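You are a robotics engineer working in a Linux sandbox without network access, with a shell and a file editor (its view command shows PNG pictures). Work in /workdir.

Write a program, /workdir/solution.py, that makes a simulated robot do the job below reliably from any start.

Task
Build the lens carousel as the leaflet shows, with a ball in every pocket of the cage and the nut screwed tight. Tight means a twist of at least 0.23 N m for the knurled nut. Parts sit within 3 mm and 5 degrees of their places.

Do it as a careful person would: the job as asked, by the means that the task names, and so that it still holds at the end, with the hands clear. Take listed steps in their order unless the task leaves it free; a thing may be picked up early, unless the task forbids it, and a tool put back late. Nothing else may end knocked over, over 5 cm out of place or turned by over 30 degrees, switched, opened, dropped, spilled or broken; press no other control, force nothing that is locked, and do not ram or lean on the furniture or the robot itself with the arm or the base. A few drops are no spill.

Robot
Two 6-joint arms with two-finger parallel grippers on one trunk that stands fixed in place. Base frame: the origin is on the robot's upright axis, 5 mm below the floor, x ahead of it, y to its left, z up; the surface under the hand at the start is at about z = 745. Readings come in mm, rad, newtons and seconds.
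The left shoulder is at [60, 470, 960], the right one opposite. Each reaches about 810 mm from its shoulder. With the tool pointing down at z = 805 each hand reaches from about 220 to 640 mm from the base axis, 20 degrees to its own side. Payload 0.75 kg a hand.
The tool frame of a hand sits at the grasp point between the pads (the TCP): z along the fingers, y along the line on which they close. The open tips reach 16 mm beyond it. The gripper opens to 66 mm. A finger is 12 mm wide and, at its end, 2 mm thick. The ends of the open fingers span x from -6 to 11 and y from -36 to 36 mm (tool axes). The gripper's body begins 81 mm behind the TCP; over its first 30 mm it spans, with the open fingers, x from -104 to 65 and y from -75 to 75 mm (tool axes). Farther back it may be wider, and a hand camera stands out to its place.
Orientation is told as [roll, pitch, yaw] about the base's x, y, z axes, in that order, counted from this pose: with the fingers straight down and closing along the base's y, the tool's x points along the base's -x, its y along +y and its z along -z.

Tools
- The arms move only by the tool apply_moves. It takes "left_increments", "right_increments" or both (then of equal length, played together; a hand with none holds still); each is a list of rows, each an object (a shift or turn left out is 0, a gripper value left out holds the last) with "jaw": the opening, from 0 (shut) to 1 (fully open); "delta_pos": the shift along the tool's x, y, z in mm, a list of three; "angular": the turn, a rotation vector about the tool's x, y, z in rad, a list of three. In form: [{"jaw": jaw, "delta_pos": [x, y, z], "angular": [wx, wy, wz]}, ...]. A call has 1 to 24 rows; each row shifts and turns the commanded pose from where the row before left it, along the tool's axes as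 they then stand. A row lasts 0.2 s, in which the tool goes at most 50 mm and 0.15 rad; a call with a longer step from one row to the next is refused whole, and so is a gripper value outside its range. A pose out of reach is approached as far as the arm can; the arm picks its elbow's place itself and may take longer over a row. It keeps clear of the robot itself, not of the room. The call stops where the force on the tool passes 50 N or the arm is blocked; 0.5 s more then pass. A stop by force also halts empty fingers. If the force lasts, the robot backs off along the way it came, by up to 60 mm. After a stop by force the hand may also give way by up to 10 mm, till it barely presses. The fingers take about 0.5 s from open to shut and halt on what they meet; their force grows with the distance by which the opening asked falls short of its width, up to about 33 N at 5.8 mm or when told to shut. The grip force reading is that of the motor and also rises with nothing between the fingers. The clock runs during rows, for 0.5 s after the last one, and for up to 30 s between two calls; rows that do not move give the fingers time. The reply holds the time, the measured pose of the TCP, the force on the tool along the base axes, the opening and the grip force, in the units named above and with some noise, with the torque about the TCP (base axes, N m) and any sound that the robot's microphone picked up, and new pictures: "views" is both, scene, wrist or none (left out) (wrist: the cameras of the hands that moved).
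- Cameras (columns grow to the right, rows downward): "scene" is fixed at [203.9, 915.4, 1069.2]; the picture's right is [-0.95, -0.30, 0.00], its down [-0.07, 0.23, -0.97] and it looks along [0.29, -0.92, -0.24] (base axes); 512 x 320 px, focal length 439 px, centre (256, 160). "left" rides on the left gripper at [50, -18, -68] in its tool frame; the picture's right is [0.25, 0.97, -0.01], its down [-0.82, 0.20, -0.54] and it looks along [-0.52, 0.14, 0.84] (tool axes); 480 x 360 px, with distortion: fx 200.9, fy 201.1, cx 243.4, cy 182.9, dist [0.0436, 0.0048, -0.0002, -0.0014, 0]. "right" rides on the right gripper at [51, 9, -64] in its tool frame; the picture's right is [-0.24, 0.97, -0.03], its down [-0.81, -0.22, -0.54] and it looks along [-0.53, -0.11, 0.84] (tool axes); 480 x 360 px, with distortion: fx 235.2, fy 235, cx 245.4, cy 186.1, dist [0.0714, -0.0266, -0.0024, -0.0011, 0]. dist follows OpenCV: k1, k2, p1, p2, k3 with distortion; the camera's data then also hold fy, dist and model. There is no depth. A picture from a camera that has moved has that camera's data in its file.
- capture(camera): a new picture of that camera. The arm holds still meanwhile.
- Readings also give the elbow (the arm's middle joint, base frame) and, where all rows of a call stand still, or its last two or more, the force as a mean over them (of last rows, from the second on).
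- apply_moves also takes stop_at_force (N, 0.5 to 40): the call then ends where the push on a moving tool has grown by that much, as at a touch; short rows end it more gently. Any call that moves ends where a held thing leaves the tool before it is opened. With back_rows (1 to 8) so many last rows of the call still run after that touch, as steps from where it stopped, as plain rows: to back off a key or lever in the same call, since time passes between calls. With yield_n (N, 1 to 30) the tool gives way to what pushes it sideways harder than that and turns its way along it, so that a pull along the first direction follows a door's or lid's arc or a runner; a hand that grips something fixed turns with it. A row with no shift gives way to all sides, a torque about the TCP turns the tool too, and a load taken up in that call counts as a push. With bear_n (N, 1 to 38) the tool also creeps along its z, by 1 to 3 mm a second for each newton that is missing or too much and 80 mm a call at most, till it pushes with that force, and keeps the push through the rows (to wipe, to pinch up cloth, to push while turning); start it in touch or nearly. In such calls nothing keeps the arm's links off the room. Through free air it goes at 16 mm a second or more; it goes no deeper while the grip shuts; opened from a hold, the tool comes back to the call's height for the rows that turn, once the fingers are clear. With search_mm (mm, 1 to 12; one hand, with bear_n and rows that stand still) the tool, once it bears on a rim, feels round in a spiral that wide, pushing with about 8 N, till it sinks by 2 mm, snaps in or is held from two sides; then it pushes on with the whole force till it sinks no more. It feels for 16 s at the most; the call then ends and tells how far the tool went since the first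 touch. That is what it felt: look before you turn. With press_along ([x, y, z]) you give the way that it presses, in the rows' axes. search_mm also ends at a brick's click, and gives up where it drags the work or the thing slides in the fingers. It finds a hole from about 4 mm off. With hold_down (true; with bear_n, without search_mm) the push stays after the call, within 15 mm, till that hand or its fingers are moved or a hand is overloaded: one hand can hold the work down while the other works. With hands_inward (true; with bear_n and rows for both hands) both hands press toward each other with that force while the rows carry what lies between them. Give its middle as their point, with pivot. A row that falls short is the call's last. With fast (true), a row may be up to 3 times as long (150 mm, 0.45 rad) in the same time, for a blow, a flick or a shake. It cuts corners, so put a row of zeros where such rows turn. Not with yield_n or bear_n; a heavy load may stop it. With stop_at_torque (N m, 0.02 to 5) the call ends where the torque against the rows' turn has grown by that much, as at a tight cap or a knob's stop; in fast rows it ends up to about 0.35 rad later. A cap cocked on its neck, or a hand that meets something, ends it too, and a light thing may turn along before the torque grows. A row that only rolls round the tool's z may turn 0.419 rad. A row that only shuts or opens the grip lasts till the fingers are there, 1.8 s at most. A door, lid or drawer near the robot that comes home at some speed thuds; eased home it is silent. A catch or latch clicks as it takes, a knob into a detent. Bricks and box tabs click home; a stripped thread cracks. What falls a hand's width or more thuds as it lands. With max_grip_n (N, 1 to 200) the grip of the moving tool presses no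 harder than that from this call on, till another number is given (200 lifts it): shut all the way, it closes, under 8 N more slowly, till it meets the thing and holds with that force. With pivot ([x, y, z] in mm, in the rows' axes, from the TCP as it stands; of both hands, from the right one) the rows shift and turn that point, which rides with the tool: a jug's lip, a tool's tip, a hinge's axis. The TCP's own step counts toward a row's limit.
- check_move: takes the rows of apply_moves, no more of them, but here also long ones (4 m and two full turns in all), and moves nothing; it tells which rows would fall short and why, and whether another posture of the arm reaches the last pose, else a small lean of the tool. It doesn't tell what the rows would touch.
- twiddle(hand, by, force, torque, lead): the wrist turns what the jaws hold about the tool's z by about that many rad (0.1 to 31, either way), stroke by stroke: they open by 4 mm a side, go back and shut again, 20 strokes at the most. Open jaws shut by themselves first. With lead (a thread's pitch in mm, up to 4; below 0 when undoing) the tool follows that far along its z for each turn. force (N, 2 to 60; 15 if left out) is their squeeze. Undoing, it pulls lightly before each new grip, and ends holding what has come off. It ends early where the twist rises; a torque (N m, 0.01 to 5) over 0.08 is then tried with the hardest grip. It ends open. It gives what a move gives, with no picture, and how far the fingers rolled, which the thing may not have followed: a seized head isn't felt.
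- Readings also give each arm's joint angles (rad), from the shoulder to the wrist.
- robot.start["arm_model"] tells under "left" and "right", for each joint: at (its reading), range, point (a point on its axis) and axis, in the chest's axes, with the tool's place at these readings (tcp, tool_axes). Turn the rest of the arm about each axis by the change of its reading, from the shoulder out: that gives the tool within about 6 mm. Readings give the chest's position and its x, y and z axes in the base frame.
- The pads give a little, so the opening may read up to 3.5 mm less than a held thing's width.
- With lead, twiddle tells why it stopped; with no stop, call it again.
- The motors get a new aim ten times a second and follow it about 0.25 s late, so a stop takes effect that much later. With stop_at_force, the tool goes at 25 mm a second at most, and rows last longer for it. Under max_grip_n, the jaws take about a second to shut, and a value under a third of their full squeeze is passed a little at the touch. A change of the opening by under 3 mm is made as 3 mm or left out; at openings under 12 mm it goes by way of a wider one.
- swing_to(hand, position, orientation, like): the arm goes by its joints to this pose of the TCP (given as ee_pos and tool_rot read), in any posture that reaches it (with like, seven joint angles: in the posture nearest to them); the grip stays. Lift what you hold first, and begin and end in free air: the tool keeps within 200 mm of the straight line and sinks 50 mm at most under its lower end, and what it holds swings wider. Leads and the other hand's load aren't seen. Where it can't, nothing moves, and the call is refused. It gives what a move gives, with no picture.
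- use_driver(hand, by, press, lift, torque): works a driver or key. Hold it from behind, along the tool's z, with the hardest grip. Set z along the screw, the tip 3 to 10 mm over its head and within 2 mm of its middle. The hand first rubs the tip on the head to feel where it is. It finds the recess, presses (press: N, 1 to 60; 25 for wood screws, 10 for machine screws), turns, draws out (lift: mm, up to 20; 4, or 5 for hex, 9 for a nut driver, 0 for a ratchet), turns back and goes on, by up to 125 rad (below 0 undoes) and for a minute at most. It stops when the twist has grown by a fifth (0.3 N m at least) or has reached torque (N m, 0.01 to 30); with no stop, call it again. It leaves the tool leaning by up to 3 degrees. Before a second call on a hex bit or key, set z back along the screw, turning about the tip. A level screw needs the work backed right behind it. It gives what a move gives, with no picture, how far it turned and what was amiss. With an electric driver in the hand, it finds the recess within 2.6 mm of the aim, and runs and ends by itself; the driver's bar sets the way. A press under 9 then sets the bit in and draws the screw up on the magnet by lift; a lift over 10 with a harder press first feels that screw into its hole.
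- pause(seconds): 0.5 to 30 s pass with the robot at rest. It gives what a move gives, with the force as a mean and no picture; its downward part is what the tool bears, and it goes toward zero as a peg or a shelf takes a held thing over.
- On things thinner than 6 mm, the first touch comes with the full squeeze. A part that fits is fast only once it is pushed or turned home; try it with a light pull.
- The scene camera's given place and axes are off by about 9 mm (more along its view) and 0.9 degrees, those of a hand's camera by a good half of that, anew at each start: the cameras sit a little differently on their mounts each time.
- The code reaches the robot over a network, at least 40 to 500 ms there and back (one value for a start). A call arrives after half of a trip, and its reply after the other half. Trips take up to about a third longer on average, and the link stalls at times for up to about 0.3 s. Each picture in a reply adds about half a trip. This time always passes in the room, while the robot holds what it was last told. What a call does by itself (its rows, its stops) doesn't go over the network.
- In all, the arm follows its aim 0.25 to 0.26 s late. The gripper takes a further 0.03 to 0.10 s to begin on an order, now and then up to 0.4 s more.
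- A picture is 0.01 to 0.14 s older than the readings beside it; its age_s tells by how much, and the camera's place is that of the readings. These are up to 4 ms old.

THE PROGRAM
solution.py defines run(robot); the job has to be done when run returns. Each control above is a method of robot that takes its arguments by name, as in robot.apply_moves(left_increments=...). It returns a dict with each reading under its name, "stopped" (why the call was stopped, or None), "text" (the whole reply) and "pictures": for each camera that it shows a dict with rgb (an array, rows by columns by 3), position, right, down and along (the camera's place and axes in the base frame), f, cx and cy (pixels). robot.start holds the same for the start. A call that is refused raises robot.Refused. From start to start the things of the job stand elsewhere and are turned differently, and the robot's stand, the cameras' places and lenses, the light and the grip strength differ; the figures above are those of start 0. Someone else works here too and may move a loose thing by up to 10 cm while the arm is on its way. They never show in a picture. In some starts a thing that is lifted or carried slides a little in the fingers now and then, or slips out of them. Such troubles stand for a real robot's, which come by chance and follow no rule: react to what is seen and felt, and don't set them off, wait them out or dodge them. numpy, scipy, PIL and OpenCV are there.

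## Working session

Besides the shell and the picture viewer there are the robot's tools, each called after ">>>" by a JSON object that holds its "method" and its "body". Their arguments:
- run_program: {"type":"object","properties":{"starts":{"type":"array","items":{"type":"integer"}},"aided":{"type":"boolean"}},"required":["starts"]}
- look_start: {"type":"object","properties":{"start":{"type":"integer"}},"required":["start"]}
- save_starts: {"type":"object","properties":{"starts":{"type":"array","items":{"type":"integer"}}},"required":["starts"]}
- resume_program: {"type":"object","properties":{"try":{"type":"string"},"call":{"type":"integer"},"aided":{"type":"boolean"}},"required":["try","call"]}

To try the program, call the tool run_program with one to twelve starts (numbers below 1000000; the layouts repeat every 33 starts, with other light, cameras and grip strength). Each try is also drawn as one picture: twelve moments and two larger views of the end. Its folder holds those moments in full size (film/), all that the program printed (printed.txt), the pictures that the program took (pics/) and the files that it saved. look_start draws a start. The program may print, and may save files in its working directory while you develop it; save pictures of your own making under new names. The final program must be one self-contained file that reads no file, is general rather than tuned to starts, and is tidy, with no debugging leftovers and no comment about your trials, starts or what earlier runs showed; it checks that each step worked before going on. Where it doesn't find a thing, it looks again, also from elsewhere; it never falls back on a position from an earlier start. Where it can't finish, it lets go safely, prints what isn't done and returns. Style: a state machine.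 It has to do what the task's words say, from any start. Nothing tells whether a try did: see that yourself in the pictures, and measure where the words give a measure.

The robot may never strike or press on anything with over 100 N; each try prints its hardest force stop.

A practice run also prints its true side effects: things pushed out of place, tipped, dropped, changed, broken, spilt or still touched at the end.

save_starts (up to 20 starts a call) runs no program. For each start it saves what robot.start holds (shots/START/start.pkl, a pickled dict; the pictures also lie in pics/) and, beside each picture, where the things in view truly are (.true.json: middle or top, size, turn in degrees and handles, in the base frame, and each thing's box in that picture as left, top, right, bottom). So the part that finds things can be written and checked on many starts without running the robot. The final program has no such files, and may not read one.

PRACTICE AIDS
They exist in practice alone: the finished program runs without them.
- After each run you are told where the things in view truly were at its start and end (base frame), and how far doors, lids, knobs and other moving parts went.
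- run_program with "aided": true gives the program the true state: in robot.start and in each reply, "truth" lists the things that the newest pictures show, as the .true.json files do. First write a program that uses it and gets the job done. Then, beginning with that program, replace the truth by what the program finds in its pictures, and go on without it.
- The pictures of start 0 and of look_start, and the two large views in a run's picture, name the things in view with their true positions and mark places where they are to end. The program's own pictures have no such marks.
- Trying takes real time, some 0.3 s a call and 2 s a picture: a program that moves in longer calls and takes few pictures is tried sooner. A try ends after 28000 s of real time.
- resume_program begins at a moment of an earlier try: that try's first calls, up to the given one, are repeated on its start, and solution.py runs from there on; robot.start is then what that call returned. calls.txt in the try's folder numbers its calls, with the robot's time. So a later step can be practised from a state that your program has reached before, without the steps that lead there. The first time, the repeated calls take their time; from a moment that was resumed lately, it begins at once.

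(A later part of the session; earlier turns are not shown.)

```bash
cd /workdir && cat src/c_parts.py
```

```text
# ---------------------------------------------------------------- parts

@dataclass(frozen=True)
class Kind:
    """A round part at nominal size."""
    name: str
    tubes: tuple  # coaxial bodies: outer radius, inner radius, bottom, top
    rims: tuple  # circles that show as edges: radius, height; the first two are the plainest
    colours: tuple = ()  # circles of known colour: radius, height, colour

    @property
    def radius(self):
        return self.tubes[0][0]

    @property
    def height(self):
        return self.tubes[-1][3]


# Lowest and highest brightness (against the picture's median), redness and yellowness.
WOOD = ((-1.2, 0.25, 0.25), (1.2, 1.0, 1.5))
STEEL = ((-1.5, -0.13, -0.2), (1.5, 0.15, 0.22))
WHITE = ((0.0, -0.12, -0.15), (2.0, 0.17, 0.27))
BLACK = ((-2.5, -0.12, -0.17), (-0.35, 0.13, 0.2))
BRASS = ((-1.2, 0.0, 0.85), (1.4, 0.5, 2.5))
BRONZE = ((-1.2, 0.28, 0.4), (1.2, 0.8, 1.2))

BASE = Kind("base", ((85, 0, 0, 15), (32.7, 0, 15, 22), (4, 0, 22, 83.5)),
            ((85, 15), (32.7, 22), (85, 0), (32.7, 15), (3.2, 83.5)), ((60, 15, WOOD), (22, 22, STEEL)))
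RACE = Kind("race", ((56, 33.5, 0, 6),),
            ((56, 6), (33.5, 6), (56, 0), (33.5, 0)), ((38, 6, STEEL), (52, 6, STEEL)))
BUSH = Kind("bush", ((8, 4.5, 0, 43.5),),
            ((8, 42), (4.5, 43.5), (8, 0)), ((8, 22, BRONZE), (6.2, 43.5, BRONZE)))
CAGE = Kind("cage", ((58, 8.5, 0, 4.5), (14, 8.5, 4.5, 13)),
            ((58, 4.5), (8.5, 13), (58, 0), (14, 13)), ((27, 4.5, WHITE),))
BALL = Kind("ball", ((8, 0, 2, 14),),
            ((8, 8), (5.7, 12)), ((3.5, 14, STEEL),))
DISC = Kind("disc", ((56, 8.5, 0, 2), (14, 8.5, 2, 11.5)),
            ((56, 2), (8.5, 11.5), (56, 0), (14, 11.5)), ((24, 2, STEEL), (45, 2, STEEL)))
PLATTER = Kind("platter", ((85, 8.5, 0, 11.5), (22.5, 8.5, 11.5, 25.5)),
               ((85, 11.5), (8.5, 25.5), (85, 0), (22, 25.5)), ((55, 11.5, WOOD), (15, 25.5, WOOD)))
WASHER = Kind("washer", ((14, 4.8, 0, 3),),
              ((14, 3), (4.8, 3), (14, 0), (4.8, 0)), ((9.5, 3, BRASS),))
NUT = Kind("nut", ((16, 4, 0, 15.8),),
           ((16, 15.8), (4, 15.8), (16, 0)), ((10, 15.8, BLACK),))
POCKETS, POCKET_CIRCLE, POCKET_RADIUS = 9, 45.0, 8.7


def circle(radius, height):
    """Points round a horizontal circle, and its tangents."""
    angles = np.linspace(0, 2 * np.pi, int(18 + 0.8 * radius), endpoint=False)
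    return radius * direction(angles) + height * UP, direction(angles + np.pi / 2)


@lru_cache(maxsize=None)
def skin(kind):
    rings = []
    for outer, inner, bottom, top in kind.tubes:
        rings += [circle(radius, top)[0] for radius in np.arange(outer, inner, -9.0)]
        rings += [circle(outer, height)[0][::2] for height in np.arange(bottom, top - 3, 7.0)]
    return np.vstack(rings)


def ball_outline(eye):
    """A polished ball's silhouette and the horizon that it mirrors."""
    middle = BALL.radius * UP
    sight = (eye - middle) / np.linalg.norm(eye - middle)
    across = np.linalg.svd(sight[None])[2][[1, 2, 0]]
    points, tangents = circle(BALL.radius, 0)
    horizon = sight + points / BALL.radius - 0.08 * UP
    horizon *= BALL.radius / np.linalg.norm(horizon, axis=1, keepdims=True)
    onward = np.roll(horizon, -1, 0) - np.roll(horizon, 1, 0)
    return np.vstack([points @ across, horizon]) + middle, np.vstack([tangents @ across, onward])


def likeness(tones, colour):
    """1 for tones within the colour's range, falling to 0 outside it."""
    outside = (tones - np.clip(tones, *colour)) / [0.3, 0.1, 0.15]
    return np.exp(-(outside ** 2).sum(-1))


@dataclass(eq=False)
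class Part:
    """A part somewhere in the room; its foot is the middle of its underside."""
    kind: Kind
    foot: np.ndarray
    size: float
    axes: np.ndarray = field(default_factory=lambda: np.eye(3))
    score: float = 0.0

    @property
    def tilt(self):
        return np.arccos(np.clip(self.axes[2, 2], -1, 1))

    def world(self, points):
        return self.foot + self.size * points @ self.axes.T

    def local(self, points):
        return (points - self.foot) @ self.axes / self.size

    def changed(self, x):
        """Shifted (mm), turned (hundredths of a rad) and grown (percent)."""
        return replace(self, foot=self.foot + x[:3], axes=turn(x[3:6] / 100) @ self.axes,
                       size=self.size * (1 + x[6] / 100))

    def moved(self, shift):
        return replace(self, foot=self.foot + shift)

    def surface(self):
        """Points all over the part."""
        return self.world(skin(self.kind))

    def distance(self, points):
        """About how far the points are from the part, its holes counted as solid."""
        points = self.local(points)
        return self.size * np.min([np.max([flat(points) - radius, bottom - points[..., 2], points[..., 2] - top], 0)
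                                   for radius, _, bottom, top in self.kind.tubes], 0)

    def pockets(self):
        """Middles of the cage's pockets at its upper face, in its own frame."""
        return POCKET_CIRCLE * direction(np.arange(POCKETS) * 2 * np.pi / POCKETS) + CAGE.tubes[0][3] * UP

    def outline(self, eye):
        """Edge points and their tangents as seen from the eye, in the part's own frame."""
        eye = self.local(eye)
        if self.kind is BALL:
            return ball_outline(eye)
        curves = [circle(*rim) for rim in self.kind.rims]
        for radius, _, bottom, top in self.kind.tubes:
            if top - bottom > 20 and flat(eye) > radius:
                heights = np.arange(bottom + 2, top - 2, 2.5)[:, None] * UP
                for angle in bearing(eye) + np.array([-1, 1]) * np.arccos(radius / flat(eye)):
                    curves.append((radius * direction(angle) + heights, np.tile(UP, (len(heights), 1))))
        if self.kind is CAGE:
            points, tangents = circle(POCKET_RADIUS, 0)
            curves += [(points[::2] + middle, tangents[::2]) for middle in self.pockets()]
        return tuple(np.vstack(column) for column in zip(*curves))

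    def hides(self, points, eye):
        """Which of the points this part covers from the eye."""
        points = self.local(points)
        sight = self.local(eye) - points
        nearest = -(points[:, :2] * sight[:, :2]).sum(1) / (flat(sight) ** 2 + 1e-9)
        covered = np.zeros(len(points), bool)
        for outer, inner, bottom, top in self.kind.tubes:
            enter, leave = np.sort(np.clip([(z - points[:, 2]) / (sight[:, 2] + 1e-9)
                                            for z in (bottom + 0.1, top - 0.1)], 0, 1), 0)
            radii = [flat(points + t[:, None] * sight) for t in (enter, leave, np.clip(nearest, enter, leave))]
            covered |= (leave > enter) & (radii[2] < outer - 0.1) & (np.maximum(*radii[:2]) > inner + 0.1)
        return covered

    def visible(self, view, others=()):
        """The outline's points that show in a view: own frame, pixels and picture normals."""
        points, tangents = self.outline(view.eye)
        world = self.world(points)
        pixels = view.pixels(world)
        shown = (sample(view.clear, pixels) > 0) & ((world - view.eye) @ view.axes[:, 2] > 20)
        for part in (*others, self):
            if shown.any() and (part is not self or self.kind is not BALL):
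                shown &= ~part.hides(world, view.eye)
        normal = normals(pixels, view.pixels(self.world(points + 0.1 * tangents)))
        return points[shown], pixels[shown], normal[shown]


def edge_agreement(view, pixels, normal, spacing=1.0):
    """Near 1 where the picture has a clear edge across the normal, about 0 on plain or busy ground."""
    along = normal[..., ::-1] * [1, -1]
    across, lengthwise = (((view.tones(pixels + spacing * d) - view.tones(pixels - spacing * d)) ** 2).sum(-1)
                          for d in (normal, along))
    return (across - lengthwise) / (across + lengthwise + 0.01)


def nearest_edges(view, pixels, normal, reach):
    """The best edge within reach along each normal, and how far to trust it."""
    offsets = np.arange(-reach, reach + 0.01, 0.25)
    normal, along = normal[:, None], (normal[:, ::-1] * [1, -1])[:, None]
    line = pixels[:, None] + normal * offsets[:, None]
    before, after = (np.mean([sample(view.colour, line + side * normal + a * along) for a in (-1, 0, 1)], 0)
                     for side in (-0.7, 0.7))
    rise = np.linalg.norm((after - before) / before.mean(1, keepdims=True) @ TONES.T, axis=2)
    peaks = np.zeros_like(rise)
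    peaks[:, 1:-1] = rise[:, 1:-1] * (rise[:, 1:-1] >= np.maximum(rise[:, :-2], rise[:, 2:]))
    best = (peaks * np.exp(-(offsets / reach) ** 2)).argmax(1)
    index = np.arange(len(pixels))
    return line[index, best], np.clip(peaks[index, best] / 0.12, 0, 1) ** 2


def fit(part, views, others=(), shift=5.0, rise=5.0, tilt=0.0, grow=0.0, reaches=(5, 3, 2, 1.5)):
    """Fits a part to the edges in the views; the arguments tell how far off it may be."""
    spread = np.array([shift, shift, rise, 100 * tilt, 100 * tilt, 10 * (part.kind is CAGE), 100 * grow]) + 1e-3
    x = np.zeros(7)
    for reach in reaches:
        sights = [(view, *part.changed(x).visible(view, others)) for view in views]
        matches = [(view, points, normal, *nearest_edges(view, pixels, normal, reach))
                   for view, points, pixels, normal in sights if len(points) > 5]
        if not matches:
            return replace(part, score=0.0)

        def misses(y):
            trial = part.changed(y)
            return np.concatenate([((view.pixels(trial.world(points)) - edges) * normal).sum(1)
                                   for view, points, normal, edges, _ in matches])

        trust = 0.2 * np.concatenate([match[-1] for match in matches])
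        for _ in range(2):
            x = robust_step(misses, x, trust, reach / 3, spread ** -2.0)
    part = part.changed(x)
    agreement = np.concatenate([edge_agreement(view, *part.visible(view, others)[1:]) for view, *_ in matches])
    part.score = agreement.sum() / (len(agreement) + 5)
    return part


def snap(part, views, shifts, others=()):
    """The part moved by that one of the shifts at which its outline agrees best with the views."""
    total = np.zeros(len(shifts))
    for view in views:
        points, _, normal = part.visible(view, others)
        some = slice(None, None, len(points) // 120 + 1)
        pixels = view.pixels(part.world(points[some]) + shifts[:, None])
        total += (edge_agreement(view, pixels, normal[some], 1.5) * sample(view.clear, pixels)).sum(1)
    return part.moved(shifts[(total - 0.01 * np.linalg.norm(shifts, axis=1)).argmax()])


def shifts_within(sideways, upright, step):
    across, up = (step * np.arange(-round(span / step), round(span / step) + 1) for span in (sideways, upright / 1.5))
    return lattice(across, across, 1.5 * up)


def best_views(part, views, count=6):
    """The views that show the most of a part, from near and from above."""
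    def merit(view):
        sight = view.eye - part.foot
        return len(part.visible(view)[0]) * sight[2] ** 2 / np.linalg.norm(sight) ** 3

    return sorted(views, key=merit)[-count:]


def colour_match(part, views, others=()):
    """How well the part's least fitting face has its colour, in the better half of the views."""
    matches = []
    for radius, height, colour in part.kind.colours:
        points, values = part.world(circle(radius, height)[0]), []
        for view in views:
            pixels = view.pixels(points)
            shown = sample(view.clear, pixels) > 0
            for other in (*others, part):
                shown &= ~other.hides(points, view.eye)
            if shown.sum() > 3:
                values.append(likeness(view.tones(pixels[shown]), colour).mean())
        matches.append(np.mean(sorted(values)[len(values) // 2:]) if values else 0.0)
    return min(matches)


def sparkle(ball, view, others):
    """How much fine contrast shows where a ball would be, or None if that place is out of sight."""
    sight = (view.eye - ball.foot) / np.linalg.norm(view.eye - ball.foot)
    grid = lattice(*[np.linspace(-6, 6, 11)] * 2)
    points = ball.world(7 * UP) + ball.size * grid @ np.linalg.svd(sight[None])[2][1:]
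    pixels, inner = view.pixels(points), flat(grid) < 4.4
    if not sample(view.clear, pixels).all() or any(other.hides(points + 8 * sight, view.eye).any() for other in others):
        return None
    return np.median(abs(cv2.Laplacian(view.tones(pixels)[:, 0].reshape(11, 11), -1)).ravel()[inner])


def turned_to_pockets(cage, views):
    """The cage turned about its axis so that its pockets lie on those in the views."""
    def agreement(trial):
        return sum(edge_agreement(view, *trial.visible(view)[1:], spacing=2.0).sum() for view in views)

    steps = np.linspace(-np.pi / POCKETS, np.pi / POCKETS, 20, endpoint=False)
    return max((replace(cage, axes=cage.axes @ turn(angle * UP)) for angle in steps), key=agreement)


class TopView:
    """Several views blended on horizontal planes; what lies in a plane shows sharply in it."""

    def __init__(self, views, low, high, cell):
        self.views, self.low, self.cell = views, np.array(low[:2], float), cell
        self.coarse = np.ceil((np.array(high[:2]) - self.low) / (8 * cell)).astype(int)
        self.planes = {}

    def place(self, index, z):
        return at_height(self.low + self.cell * np.array(index), z)

    def pixels(self, points):
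        return ((points[..., :2] - self.low) / self.cell)[..., ::-1]

    def plane(self, z):
        """Tones, edge directions (as doubled angles) and coverage at about this height."""
        z = 4 * round(z / 4)
        if z not in self.planes:
            grid = lattice(*(start + self.cell * (8 * np.arange(n) + 3.5) for start, n in zip(self.low, self.coarse)),
                           [z]).reshape(*self.coarse, 3)
            total, cover = 1e-9, 1e-9
            for view in self.views:
                sight = view.eye - grid
                steep = (sight[..., 2] / np.linalg.norm(sight, axis=2)) ** 8 * (200 / sight[..., 2]) ** 2
                maps = cv2.resize(np.dstack([view.pixels(grid), steep]).astype(np.float32), None, fx=8, fy=8)
                soft = np.clip(2 * cv2.blur(view.clear.astype(np.float32), (31, 31), borderType=cv2.BORDER_CONSTANT) - 1, 0, 1)
                values = sample(np.dstack([view.colour / view.level, soft * view.clear]), maps[..., :2])
                weight = values[..., 3:] * maps[..., 2:]
                total, cover = total + weight * values[..., :3], cover + weight
            tones = np.log(total / cover) @ TONES.T
            seen = cv2.erode((cover[..., 0] > 0.003).astype(np.uint8), np.ones((3, 3)))
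            gx, gy = (cv2.Sobel(tones, -1, *order, scale=0.25) for order in ((0, 1), (1, 0)))
            xx, yy, xy = (gx * gx).sum(2), (gy * gy).sum(2), (gx * gy).sum(2)
            self.planes[z] = tones, np.array([xx - yy, 2 * xy]) * (seen / (xx + yy + 0.005)), seen
        return self.planes[z]

    def ring(self, radius):
        """A ring's weights, and the directions that edges along it have."""
        steps = self.cell * np.arange(-int(radius / self.cell) - 2, int(radius / self.cell) + 3)
        offsets = steps[:, None] + 1j * steps
        weights = np.exp(-((abs(offsets) - radius) / self.cell) ** 2)
        doubled = 2 * np.angle(offsets)
        return weights / weights.sum(), np.array([np.cos(doubled), np.sin(doubled)])

    def response(self, kind, z, size):
        """How much each spot looks like the part, standing at height z."""
        shape = 0
        for radius, height in kind.rims[:2]:
            weights, directions = self.ring(radius * size)
            for channel, along in zip(self.plane(z + height * size)[1], directions):
                shape = shape + cv2.filter2D(channel, -1, weights * along) / 2
        radius, height, colour = kind.colours[-1]
        tones, _, seen = self.plane(z + height * size)
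        return shape * (0.2 + cv2.filter2D(likeness(tones, colour) * seen, -1, self.ring(radius * size)[0]))

    def candidates(self, kind, levels, sizes, count):
        """The likeliest places for a part, the best first."""
        options = lattice(levels, sizes)
        responses = np.array([self.response(kind, *option) for option in options], np.float32)
        best = responses.max(0)
        window = np.ones((2 * int(min(kind.radius, 30) / self.cell) + 1,) * 2)
        peaks = np.argwhere((best == cv2.dilate(best, window)) & (best > 0.08))
        parts = []
        for i, j in sorted(peaks, key=lambda peak: -best[tuple(peak)])[:count]:
            z, size = options[responses[:, i, j].argmax()]
            parts.append(Part(kind, self.place((i, j), z), size, score=best[i, j]))
        return parts


def confirm(guess, views, others=(), sideways=6.0, upright=6.0, grow=0.0):
    """Fits a part near a guess and scores it by its edges and its colour."""
    views = best_views(guess, views)
    wide = guess.kind.radius > 50
    part = snap(guess, views, shifts_within(sideways, upright, 1.5), others)
    if part.kind is CAGE:
        part = turned_to_pockets(part, views)
    part = fit(part, views, others, rise=upright / 2, tilt=0.1 * (wide and guess.kind is not BASE), grow=grow,
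               reaches=(8, 5, 3, 2, 1.5) if wide else (3, 2, 1.5))
    part.score *= np.sqrt(colour_match(part, views, others))
    return part


def plausible(part):
    return part.score > (0.33 if part.kind is BALL else 0.5)
```

```bash
cd /workdir && for s in 37; do n=$(grep -n '== screw' runs/020_start$s/log.txt | head -1 | cut -d: -f1); sed -n "$n,+26p" runs/020_start$s/log.txt | cut -c1-400; done; cat dev/seq.py dev/ed.py dev/replay.py
```

```text
== screw right [] 849.2 572
   mv r [ 280. -500.  973.] e [0.2 1.3 3.1] trim [ 1.9 -1.7  2.6] F [1.7, -0.8, 0.6] 66.1
   mv l [380.9  50.3 852.7] e [-7.4  0.6  0.9] trim [-1.8 -0.4  4.3] F [-2.7, 3.9, 0.2] 65.8
   mv l [331.2  16.6 852.7] e [-3.2 -0.7  1. ] trim [ 3.4 -0.8  3.7] F [-2.5, 4.4, 1.0] 65.8
  stack [369.   12.7 743. ] moved [-0.1 -1.4  0. ] 0.69 [(364, 15, 741, 0, -86)]
  nut [ 0.4 -0.1 77.7] 0.72
   mv l [369.3  12.7 849.6] e [4.1 3.1 0.1] trim [ 5.6 -0.3  3. ] F [-3.9, 5.1, -0.2] 42.8
   mv l [369.3  12.7 840.6] e [ 0.6 -2.2  0.1] trim [ 2.8 -2.5  2.9] F [0.2, -1.2, 0.8] 42.8
   mv l [369.3  12.7 840.6] e [-0.6 -1.6 -3. ] trim [ 2.5 -1.7  2.9] F [3.8, -6.5, -0.6] 42.8
   mv l [369.3  12.7 840.6] e [-0.9  1.8 -3.3] trim [ 2.8 -1.2  3.9] F [0.3, -0.6, -2.1] 42.8
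   mv l [369.3  12.7 840.6] e [-0.2  0.1 -3. ] trim [ 3.1 -1.8  5.1] F [2.9, -4.1, -1.2] 42.8
   mv l [369.3  12.7 824.6] e [ 1.5 -1.7  3.8] trim [ 3.1 -1.8  6.1] F [1.3, -1.7, 0.4] 42.8
   mv l [370.9  11.  828.4] e [ 0.2  0.1 -1.1] trim [ 2.1 -0.6  3.5] F [-2.4, 2.3, 1.0] 42.8
   mv l [369.9  10.8 824.6] e [ 1.8  0.7 -2.5] trim [ 2.1 -0.6  3.5] F [3.6, -5.7, -1.0] 42.8
   mv l [369.9  10.8 824.6] e [ 1.   1.3 -1.1] trim [ 1.4 -0.9  4.3] F [3.4, -6.1, -1.6] 42.8
   mv l [369.9  10.8 824.6] e [0.5 0.7 0.7] trim [ 1.1 -1.3  4.7] F [-1.1, 0.2, -2.3] 42.8
   mv l [370.   11.2 825.5] e [ 0.1  0.1 -0. ] trim [ 0.9 -1.6  4.5] F [2.3, -2.3, 6.9] 29.1 press 3
  roll 0.96 0.03 [367.5  13.2 825.1] [] [(365, 15, 741, 0, -86)]
  roll -0.94 0.03 [370.2  15.2 824.9] [] [(365, 15, 741, 0, -86)]
  roll -2.84 0.04 [370.8  12.  824.6] [] [(365, 15, 741, 0, -86)]
   mv l [370.8  12.  824.6] e [-0.2 -0.2 -0. ] trim [ 0.9 -1.6  4.5] F [-3.7, 4.6, -6.7] 29.1
   mv l [370.8  12.  823.5] e [ 0.2 -1.1 -0.5] trim [ 0.9 -1.6  4.5] F [4.2, -6.1, -1.2] 43.1
   mv l [370.8  12.  823.5] e [-2.2  0.9 -1.2] trim [ 0.9 -1.2  4.7] F [1.1, -2.7, -2.8] 43.1
   mv l [370.8  12.  823.5] e [-0.  -2.3  1.4] trim [ 1.6 -1.5  5.1] F [-0.8, 1.6, -2.0] 43.1
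   mv l [370.8  12.  823.5] e [-0.2 -1.5  0. ] trim [ 1.6 -0.7  4.6] F [4.2, -4.8, 0.1] 43.1
   mv l [371.5  11.2 823.5] e [ 0.  0. -0.] trim [ 1.7 -0.2  4.6] F [-0.5, -0.6, -0.2] 29.1 press 3
   extra {'left hand out of reach, approached as far as the arm can': 'row 1 (row 1: joint 6 at its end (1 is at the shoulder); short by 2.0 mm and 0.14 rad)'}
# seq.py run a b names...: truth of things at each picture between calls a and b; montage of these pictures in tmp/m.png
import sys,pickle,numpy as np
sys.path.insert(0,'/workdir/dev');from mont import mont
L=pickle.load(open(f'/workdir/runs/{sys.argv[1]}/log.pkl','rb'));ims=[];lab=[]
for i in range(int(sys.argv[2]),min(len(L),int(sys.argv[3]))):
    o=L[i][2]
    for h,p in (o.get('pictures') or {}).items():
        ims.append(p['rgb'][:,:,::-1]);lab.append(i)
        if sys.argv[4:]: print(i,h[0],[(*map(int,t['centre']),t['tilt'],int(t['yaw'])) for t in o.get('truth') or [] if any(t['name'].endswith(n) for n in sys.argv[4:])])
n=len(ims);mont(ims,3 if n<=6 else 4,'/workdir/tmp/m.png',1 if n<=3 else .8 if n<=6 else .62,lab)
def ed(f,*pairs):
    import glob
    f=glob.glob(f'/workdir/src/{f}_*.py')[0];s=open(f).read()
    for a,b in zip(pairs[::2],pairs[1::2]):
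        if isinstance(a,tuple):
            i=s.index(a[0]);j=s.index(a[1],i+1) if a[1] else len(s);s=s[:i]+b+s[j:]
        else:
            assert s.count(a)==1,(s.count(a),a);s=s.replace(a,b)
    open(f,'w').write(s)
# replay(run, patch): runs that try's own solution.py against its recorded replies; patch(G) may hook its globals
import pickle,os,io,contextlib
class End(BaseException): pass
def replay(run,patch,upto=None):
    L=pickle.load(open(f'/workdir/runs/{run}/log.pkl','rb'));src=open(f'/workdir/runs/{run}/solution.py').read().replace("open('log.txt', 'w')","open('/dev/null','w')")
    G={'__name__':'__main__'};exec(compile(src,run,'exec'),G);patch(G)
    class R:
        start=L[0][2];Refused=type('Refused',(Exception,),{});i=0
        def __getattr__(s,n):
            def f(**k):
                R.i+=1
                if R.i>=(upto or len(L)): raise End
                if L[R.i][0]=='refused': raise R.Refused()
                if L[R.i][0]!=n or set(L[R.i][1])!=set(k): print('diverged at',R.i);raise End
                return L[R.i][2]
            return f
    try:
        with contextlib.redirect_stdout(io.StringIO()) if not G.get('LOUD') else contextlib.nullcontext(): G['_run'](G['_Spy'](R()))
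    except End: pass
    return G,R.i
```

```bash
cd /workdir && for s in 33 35 37 41 44 45; do echo "--- $s"; grep -n 'TROUBLE' runs/020_start$s/log.txt | head -9 | cut -c1-150; done; s=44; n=$(grep -n 'TROUBLE' runs/020_start$s/log.txt | head -1 | cut -d: -f1); sed -n "$((n-16)),+30p" runs/020_start$s/log.txt | cut -c1-260
```

```text
--- 33
112:!! TROUBLE the race is not in the fingers
444:!! TROUBLE the fingers do not get down beside the ball
468:!! TROUBLE the fingers do not get down beside the ball
492:!! TROUBLE the fingers do not get down beside the ball
517:!! TROUBLE the fingers do not get down beside the ball
542:!! TROUBLE the fingers do not get down beside the ball
564:!! TROUBLE the fingers do not get down beside the ball
588:!! TROUBLE the fingers do not get down beside the ball
611:!! TROUBLE the fingers do not get down beside the ball
--- 35
550:!! TROUBLE stopped in row 3 (left hand): the arm was blocked; the commanded pose is now the measured one
554:!! TROUBLE stopped in row 4 (left hand): the arm was blocked; the commanded pose is now the measured one
558:!! TROUBLE stopped in row 5 (left hand): the arm was blocked; the commanded pose is now the measured one
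562:!! TROUBLE stopped in row 5 (left hand): the arm was blocked; the commanded pose is now the measured one
566:!! TROUBLE stopped in row 4 (left hand): the arm was blocked; the commanded pose is now the measured one
570:!! TROUBLE stopped in row 5 (left hand): the arm was blocked; the commanded pose is now the measured one
574:!! TROUBLE stopped in row 5 (left hand): the arm was blocked; the commanded pose is now the measured one
578:!! TROUBLE stopped in row 6 (left hand): the arm was blocked; the commanded pose is now the measured one
654:!! TROUBLE stopped in row 5 (left hand): the arm was blocked; the commanded pose is now the measured one
--- 37
662:!! TROUBLE left hand out of reach, approached as far as the arm can
664:!! TROUBLE the left hand finds no clear way
666:!! TROUBLE the left hand finds no clear way
668:!! TROUBLE the left hand finds no clear way
670:!! TROUBLE the left hand finds no clear way
672:!! TROUBLE the left hand finds no clear way
674:!! TROUBLE the left hand finds no clear way
676:!! TROUBLE the left hand finds no clear way
678:!! TROUBLE the left hand finds no clear way
--- 41
--- 44
524:!! TROUBLE the fingers do not get down beside the ball
528:!! TROUBLE stopped in row 1 (left hand): the force on the tool passed its limit at 84 N (the readings are from after the stop); the commanded pose
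762:!! TROUBLE stopped in row 6 (left hand): the held thing left the tool; the commanded pose is now the measured one
1299:!! TROUBLE left hand out of reach, approached as far as the arm can
1301:!! TROUBLE the left hand finds no clear way
1303:!! TROUBLE the left hand finds no clear way
1305:!! TROUBLE the left hand finds no clear way
1307:!! TROUBLE the left hand finds no clear way
1309:!! TROUBLE the left hand finds no clear way
--- 45
691:!! TROUBLE stopped in row 1 (left hand): the held thing left the tool; the commanded pose is now the measured one
1192:!! TROUBLE left hand out of reach, approached as far as the arm can
1194:!! TROUBLE the left hand finds no clear way
1196:!! TROUBLE the left hand finds no clear way
1198:!! TROUBLE the left hand finds no clear way
1200:!! TROUBLE the left hand finds no clear way
1202:!! TROUBLE the left hand finds no clear way
1204:!! TROUBLE the left hand finds no clear way
1206:!! TROUBLE the left hand finds no clear way
  costs [inf, 4.7439026013687275]
== take left ball 707.3 450
   mv l [603.3 462.5 860.8] e [-0.1  2.6 -3.2] trim [1.2 2.6 2.6] F [8.3, -0.4, -1.4] 66.0
   mv l [600.8 522.4 860.8] e [-2.   2.7 -2.3] trim [1.3 0.7 4.9] F [7.1, 1.5, -0.1] 66.0
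  close ball [676.9 496.4 749.5] d [1.  0.8 6.2] 0.0 0.38 lead 0.4 [(587, 337, 738, 0, -100)]
  plan 3.9 [ 24.3  64.  100. ]
   mv l [598.8 524.2 879. ] e [1.1 0.3 0.1] trim [ 2.7 -1.1  6.5] F [0.3, -0.6, -1.7] 24.0
   mv l [680.9 497.4 879. ] e [-0.2 -3.5 -1.1] trim [ 1.9 -1.4  6.4] F [5.5, 0.9, -1.3] 24.0
   mv l [680.9 497.4 783. ] e [17.5 -0.9 54.4] trim [2.  1.1 7.2] F [-14.1, -1.3, 29.3] 24.0
   mv l [680.9 497.4 771. ] e [10.7 -0.1 42.4] trim [-3.6  1.7  1.6] F [-20.7, -1.4, 27.5] 24.0
   mv l [680.9 497.4 771. ] e [ 4.3  0.2 28.5] trim [-6.4  1.8 -1.2] F [-11.2, -0.5, 25.1] 24.0
   mv l [680.9 497.4 771. ] e [ 1.9  0.1 24.1] trim [-7.9  1.7 -4. ] F [-13.0, -1.6, 24.2] 24.0
   mv l [680.9 497.4 771. ] e [ 1.2  0.1 22.9] trim [-8.6  1.7 -6.8] F [-13.7, -0.7, 25.3] 24.0
   mv l [680.9 497.4 756.8] e [ 6.2  0.5 35.8] trim [-9.   1.6 -9.6] F [-27.2, -0.9, 36.0] 23.6
   mv l [680.9 497.4 755.3] e [ 7.1  0.4 37. ] trim [-11.5   1.4  -9.6] F [-21.1, -0.5, 34.5] 23.6
   mv l [680.9 497.4 753.8] e [ 7.9  0.5 38.3] trim [-14.3   1.3  -9.6] F [-20.8, -1.9, 42.8] 23.6
!! TROUBLE the fingers do not get down beside the ball
== recover left ball 730.9 465
   extra {'stops so far': '1, the hardest at 84 N'}
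   stop left stopped in row 1 (left hand): the force on the tool passed its limit at 84 N (the readings are from after the stop); the commanded pose is now the measured one
!! TROUBLE stopped in row 1 (left hand): the force on the tool passed its limit at 84 N (the readings are from after the stop); the commanded pose is now the measured one
== recover left ball 732.0 466
   extra {'stops so far': '1, the hardest at 84 N'}
   extra {'stops so far': '1, the hardest at 84 N'}
   mv l [686.4 500.9 840.2] e [-18.7  -0.  -12. ] trim [-17.5   1.1  -9.6] F [1.4, -0.1, -1.9] 41.2
== inspect left ball 734.9 468
   extra {'stops so far': '1, the hardest at 84 N'}
   mv l [667.7 500.8 840.2] e [-13.6  -0.2  -8.5] trim [-11.9   1.1  -4. ] F [4.9, 0.2, -0.9] 41.2
   extra {'stops so far': '1, the hardest at 84 N'}
   extra {'stops so far': '1, the hardest at 84 N'}
   mv l [360.7 231.9 852.4] e [-6.6  5.5 -1.3] trim [-6.3  1.3  1.6] F [3.7, -2.4, -1.2] 66.0
```

```bash
cd /workdir && grep -n 'found\|close ball\|costs\|plan' runs/020_start44/log.txt | cut -c1-330 | head -70; python dev/seq.py 020_start44 448 460 'l ball'
```

```text
25:  found platter [([446, 485, 747], 0.71)]
26:  found cage [([537, -141, 748], 0.8)]
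27:  found race [([565, -15, 758], 0.76)]
28:  found disc [([440, 16, 749], 0.74)]
29:  found nut [([341, -51, 742], 0.65)]
30:  found washer [([430, -150, 754], 0.67)]
31:  found bush [([376, -168, 748], 0.66)]
32:  found ball [([341, 334, 747], 0.58), ([311, 554, 752], 0.56), ([423, 360, 753], 0.55), ([456, 368, 748], 0.53), ([315, 511, 752], 0.51), ([392, 585, 747], 0.37)]
53:  costs [1.0384, 0.6012000000000001]
58:  plan 0.63 [ -96.7   56.  -100. ]
90:  costs [1.5859096007889883, 0.41386003264546756]
95:  plan 0.47 [-234.8   16.   100. ]
122:  costs [1.2872000000000003, 0.7924]
130:  plan 1.09 [-91.4  72.  100. ]
166:  costs [1.2832000000000003, inf]
174:  costs [1.2532000000000003, inf]
179:  plan 1.28 [100.4  80.  100. ]
216:  costs [inf, 0.0007999999999999996]
224:  costs [inf, -0.03]
228:  close ball [340.8 333.6 746.7] d [ 0.1 -0.8  0.1] 0.0 0.61 lead 0.58 [(345, 334, 746, 0, 14)]
229:  plan 0.11 [ 14.8   0.  100. ]
252:  costs [inf, -0.03]
256:  close ball [311.5 554.3 749.9] d [ 0.4  0.5 -1.7] 0.0 0.7 lead 0.56 [(315, 554, 750, 0, -85)]
257:  plan 0.04 [ 52.4   0.  100. ]
278:  costs [inf, -0.0292]
282:  close ball [423.8 359.4 752.1] d [ 0.6 -0.7 -1.1] 0.0 0.65 lead 0.55 [(428, 360, 752, 1, 47)]
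283:  plan 0.06 [ 30.5   0.  100. ]
305:  costs [inf, -0.022631955855904655]
309:  close ball [456.6 367.4 746.5] d [ 0.7 -0.5 -1. ] 0.0 0.58 lead 0.53 [(460, 368, 746, 1, -72)]
310:  plan 0.13 [-25.3   0.  100. ]
334:  costs [inf, -0.017199999999999997]
338:  close ball [315.7 510.9 750.1] d [ 0.7 -0.2 -1.5] 0.0 0.68 lead 0.51 [(319, 511, 750, 1, -85)]
339:  plan 0.07 [ 36.   0. 100.]
364:  costs [inf, -0.017199999999999997]
368:  close ball [392.7 585.5 746. ] d [ 0.3  0.  -1.4] 0.0 0.5 lead 0.37 [(396, 586, 746, 1, 125)]
369:  plan 0.05 [ 53.5   0.  100. ]
397:  costs [inf, 0.06565941556017275]
403:  close ball [574.6 407.  738.5] d [-8.1  1.5  6.4] 0.0 0.0 lead 0.43 [(578, 408, 738, 0, -54)]
405:  costs [inf, 0.002800000000000004]
409:  close ball [575.6 406.6 737.1] d [ 4.9 -1.1 -5.4] 0.0 0.58 lead 0.41 [(578, 408, 738, 0, -54)]
410:  plan 0.14 [-12.2  24.  100. ]
433:  costs [inf, -0.03]
437:  close ball [542.1 405.7 757.4] d [ 0.1 -7.7 -7.2] 0.0 0.02 lead 0.4 [(524, 361, 752, 2, 80)]
444:  costs [inf, -0.03]
448:  close ball [520.4 360.  752.5] d [-0.3 -0.3  1. ] 0.0 0.72 lead 0.72 [(524, 361, 752, 2, 80)]
449:  plan 0.17 [ 76.6   8.  100. ]
475:  costs [inf, 3.476270632171223]
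479:  close ball [676.4 497.1 765. ] d [-3.1 -7.7 -0.2] 0.0 0.03 lead 0.43 [(587, 337, 738, 0, -100)]
486:  costs [inf, 4.944674608580667]
490:  close ball [699.7 444.1 766.2] d [-2.9 -7.5  3.5] 0.0 0.29 lead 0.4 [(587, 337, 738, 0, -100)]
497:  costs [inf, 4.505498714148448]
501:  close ball [673.9 508.5 742.1] d [1.8 2.9 4.6] 0.0 0.19 lead 0.41 [(587, 337, 738, 0, -100)]
508:  costs [inf, 4.7439026013687275]
512:  close ball [676.9 496.4 749.5] d [1.  0.8 6.2] 0.0 0.38 lead 0.4 [(587, 337, 738, 0, -100)]
513:  plan 3.9 [ 24.3  64.  100. ]
546:  costs [inf, 3.7551635652804376]
554:  close ball [684.5 502.1 755.2] d [7.6 5.7 5.7] 0.0 0.18 lead 0.38 [(587, 337, 738, 0, -100)]
579:  costs [inf, inf]
604:  costs [inf, -0.017199999999999997]
612:  close ball [583.6 335.6 737.2] d [ 0.7 -0.3 -1. ] 0.0 0.46 lead 0.46 [(587, 337, 738, 0, -100)]
613:  plan 0.11 [ 74.9  16.  100. ]
659:  costs [1.2832000000000003, -0.0172]
668:  plan 0.01 [-87.7   8.  100. ]
732:  costs [inf, -0.03]
741:  plan 0.0 [  4.   0. 100.]
787:  costs [inf, -0.03]
796:  plan 0.0 [-17.2   0.  100. ]
852:  costs [1.04, 1.2572000000000003]
865:  costs [1.2532000000000003, 1.2872000000000003]
874:  plan 1.31 [111.3  80.  100. ]
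449 l [(403, 191, 765, 16, -152), (336, 162, 765, 26, -177), (587, 337, 745, 0, -100), (373, 236, 765, 29, 9), (397, 218, 765, 3, -61), (391, 165, 765, 31, -4), (364, 153, 765, 2, -29), (345, 235, 765, 7, -8), (321, 185, 765, 14, -61)]
451 l [(403, 191, 765, 16, -152), (336, 162, 765, 26, -177), (587, 337, 745, 0, -100), (373, 236, 765, 29, 9), (397, 218, 765, 3, -61), (391, 165, 765, 31, -4), (364, 153, 765, 2, -29), (345, 235, 765, 7, -8), (321, 185, 765, 14, -61)]
453 l [(403, 191, 765, 16, -152), (336, 162, 765, 26, -177), (587, 337, 745, 0, -100), (373, 236, 765, 29, 9), (397, 218, 765, 3, -61), (391, 165, 765, 31, -4), (364, 153, 765, 2, -29), (345, 235, 765, 7, -8), (321, 185, 765, 14, -61)]
```

View /workdir/tmp/m.png

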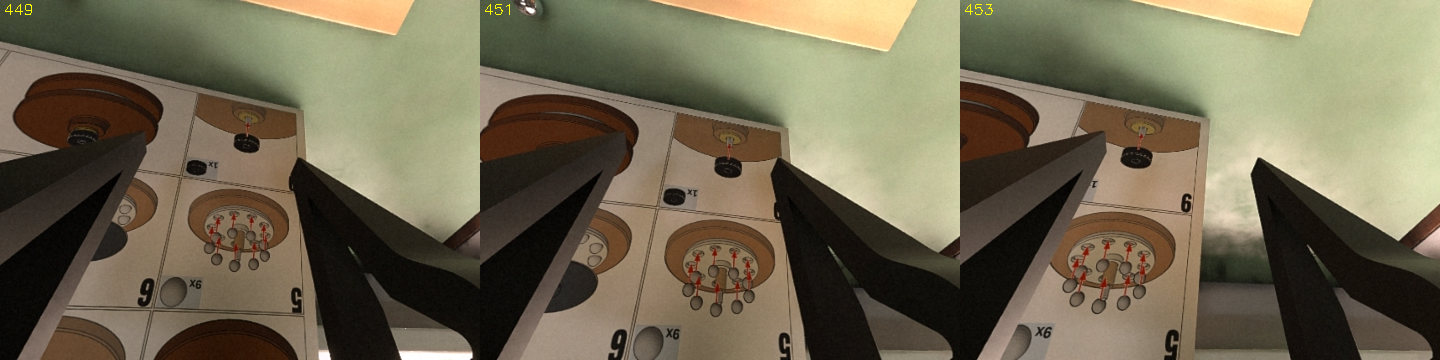

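```bash
cd /workdir && grep -n 'shift' runs/020_*/log.txt | cut -c1-200; s=33; sed -n "92,113p;424,446p" runs/020_start$s/log.txt | cut -c1-220; grep -n '== take left ball' runs/020_start33/log.txt | sed -n 8,10p
```

```text
runs/020_start33/log.txt:34:  shift [-35.  45.   0.] [646.0, 553.0]
runs/020_start33/log.txt:149:  shift [0. 0. 0.] [630.0, 547.0]
runs/020_start35/log.txt:34:  shift [-50. -25.   0.] [662.0, 546.0]
runs/020_start35/log.txt:88:  shift [ 0. -5.  0.] [657.0, 499.0]
runs/020_start35/log.txt:1590:  shift [-5. -5.  0.] [655.0, 495.0]
runs/020_start37/log.txt:34:  shift [-60.  45.   0.] [576.0, 554.0]
runs/020_start41/log.txt:34:  shift [-120.  -50.    0.] [705.0, 376.0]
runs/020_start41/log.txt:247:  shift [-25.  -5.   0.] [693.0, 366.0]
runs/020_start41/log.txt:401:  shift [-25.  -5.   0.] [694.0, 366.0]
runs/020_start41/log.txt:594:  shift [-15.  -5.   0.] [697.0, 372.0]
runs/020_start41/log.txt:794:  shift [-35. -10.   0.] [686.0, 364.0]
runs/020_start44/log.txt:34:  shift [-125.    5.    0.] [718.0, 406.0]
runs/020_start44/log.txt:1177:  shift [-15. -10.   0.] [714.0, 400.0]
runs/020_start45/log.txt:34:  shift [-55.  25.   0.] [649.0, 552.0]
runs/020_start45/log.txt:300:  shift [0. 0. 0.] [654.0, 552.0]
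runs/020_start45/log.txt:939:  shift [0. 0. 0.] [655.0, 552.0]
runs/020_start45/log.txt:1165:  shift [0. 0. 0.] [655.0, 552.0]
   mv r [445.2  18.  846.6] e [ 0.8  0.5 -3.2] trim [2.8 1.  7.8] F [0.4, 1.2, -2.7] 25.9
== inspect right race 146.5 93
   mv r [415.7  -7.5 876.1] e [ 0.1 -0.9 -0.9] trim [ 2.2  0.7 10. ] F [3.0, 3.9, -1.0] 66.0
   mv r [368.1  25.3 876.1] e [-3.4  3.9 -0.2] trim [ 2.1  1.4 10.7] F [5.3, 9.2, 0.8] 66.0
  stack [427.6  62.3 745.9] moved [ 0.8  3.  -0.7] 0.83 [(430, 62, 745, 0, 78)]
  seat? race [-0.3 -1.4  3.1] 2.21 0.8 1.0 [(430, 61, 762, 0, 62)]
== choose right race 152.4 98
  costs [1.5981695289425393, 1.6920463930802807]
== take right race 152.4 98
   mv r [371.3  30.7 851.6] e [ 3.8 -0.6  4.6] trim [ 4.5 -1.4 10.8] F [-4.6, -7.0, -0.2] 66.0
   mv r [418.7  -2.  851.6] e [ 6.7  0.2 11. ] trim [ 1.8 -1.   7.6] F [1.2, 2.4, 1.0] 66.0
  close race [427.4  61.6 765.3] d [0.1 0.4 0.1] 2.39 0.77 lead 0.79 [(430, 61, 762, 0, 62)]
  plan 1.61 [216.6  72.  100. ]
   mv r [388.3  40.6 825.9] e [-3.7 -1.  -3.6] trim [-2.9 -1.1  2. ] F [-1.9, -0.3, 1.7] 39.8
   mv r [388.3  40.6 794.1] e [-1.3  0.2 -0.2] trim [-0.3 -0.4  4.5] F [-4.7, -4.3, 2.3] 39.8
   mv r [388.3  40.6 782.1] e [-1.  -0.4  0.8] trim [ 0.7 -0.5  4.6] F [-1.9, -0.8, 1.6] 39.8
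   mv r [388.3  40.6 771.8] e [1.3 1.9 3. ] trim [ 1.  -0.4  4.3] F [-3.3, -2.8, 2.6] 39.8
   mv r [388.3  40.6 770.3] e [1.5 2.1 4.4] trim [ 0.5 -1.1  4.3] F [3.8, 2.4, 9.0] 39.8
   mv r [388.3  40.6 768.8] e [1.3 1.9 5.8] trim [-0.1 -2.   4.3] F [4.2, 4.3, 7.5] 40.1
  grip race -22.31 e [1.8 1.6 2.2]
!! TROUBLE the race is not in the fingers
== recover right race 167.8 110
   mv l [419.7  92.8 848.5] e [-2.5 -0.2 -0.2] trim [-0.5 -1.   6.8] F [4.1, -4.0, -1.6] 66.0
   mv l [374.   54.  848.5] e [-3.4 -1.8  0.1] trim [ 1.3 -0.9  6.9] F [-0.2, -0.4, -1.4] 66.0
  stack [412.3  54.6 745.5] moved [-0.  -0.5  0.3] 0.78 [(415, 53, 745, 0, 78)]
  pockets 33* 35* 3 3 2 38* 29* 32* 33*
== choose left ball 566.9 396
  costs [0.32261419001918656, 0.28680000000000005]
== take left ball 566.9 396
   mv l [341.4 -92.4 787.5] e [ 2. -2.  1.] trim [3.7 0.3 6.8] F [-3.8, 6.6, 0.6] 66.0
   mv l [ 291.  -114.8  787.5] e [-0.1 -1.  -4.6] trim [2.3 1.8 6.1] F [3.4, -9.6, -1.0] 66.0
  close ball [ 339.5 -155.6  755.2] d [-1.6  3.9  4.3] 0.0 0.47 lead 0.4 [(400, 11, 774, 7, 68)]
  plan 0.44 [-115.1   48.   100. ]
   mv l [ 293.7 -113.2  787.5] e [ 2.7  1.9 -1.1] trim [2.4 2.5 9.3] F [3.3, -9.6, -0.6] 24.5
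   mv l [ 340.9 -158.6  788.7] e [2.4 2.2 0.2] trim [ 0.5  1.2 10.1] F [0.9, -1.5, 0.9] 24.5
   mv l [ 340.9 -158.6  776.7] e [ 2.3 -2.5  8.8] trim [-1.2 -0.4 10. ] F [0.3, -1.2, 0.8] 24.5
   mv l [ 340.9 -158.6  776.7] e [0.2 0.5 3.2] trim [-2.   0.5  7.2] F [1.3, -1.1, 0.8] 24.5
   mv l [ 340.9 -158.6  776.7] e [-1.5  0.9  0.4] trim [-2.1  0.3  6.1] F [-2.1, 4.2, 0.7] 24.5
   mv l [ 340.9 -158.6  776.7] e [-0.3  1.9 -0.2] trim [-1.6 -0.   5.9] F [-3.5, 7.3, 0.7] 24.5
   mv l [ 340.9 -158.6  762. ] e [-0.1 -0.3  5.8] trim [-1.5 -0.7  6. ] F [-3.0, 7.5, 9.9] 24.7
   mv l [ 340.9 -158.6  760.5] e [ 0.6 -1.4  7.3] trim [-1.4 -0.6  6. ] F [-3.0, 6.3, 9.5] 25.2
   mv l [ 340.9 -158.6  759. ] e [ 0.5 -1.5  9. ] trim [-1.6 -0.   6. ] F [-1.6, 3.5, 5.8] 25.2
!! TROUBLE the fingers do not get down beside the ball
== recover left ball 582.5 410
   mv l [ 339.2 -155.3  845.5] e [-1.4  3.6 -5.6] trim [-1.8  0.5  6. ] F [0.0, -0.6, -2.1] 34.1
454:== take left ball 591.1 417
478:== take left ball 616.3 438
502:== take left ball 640.8 459
```

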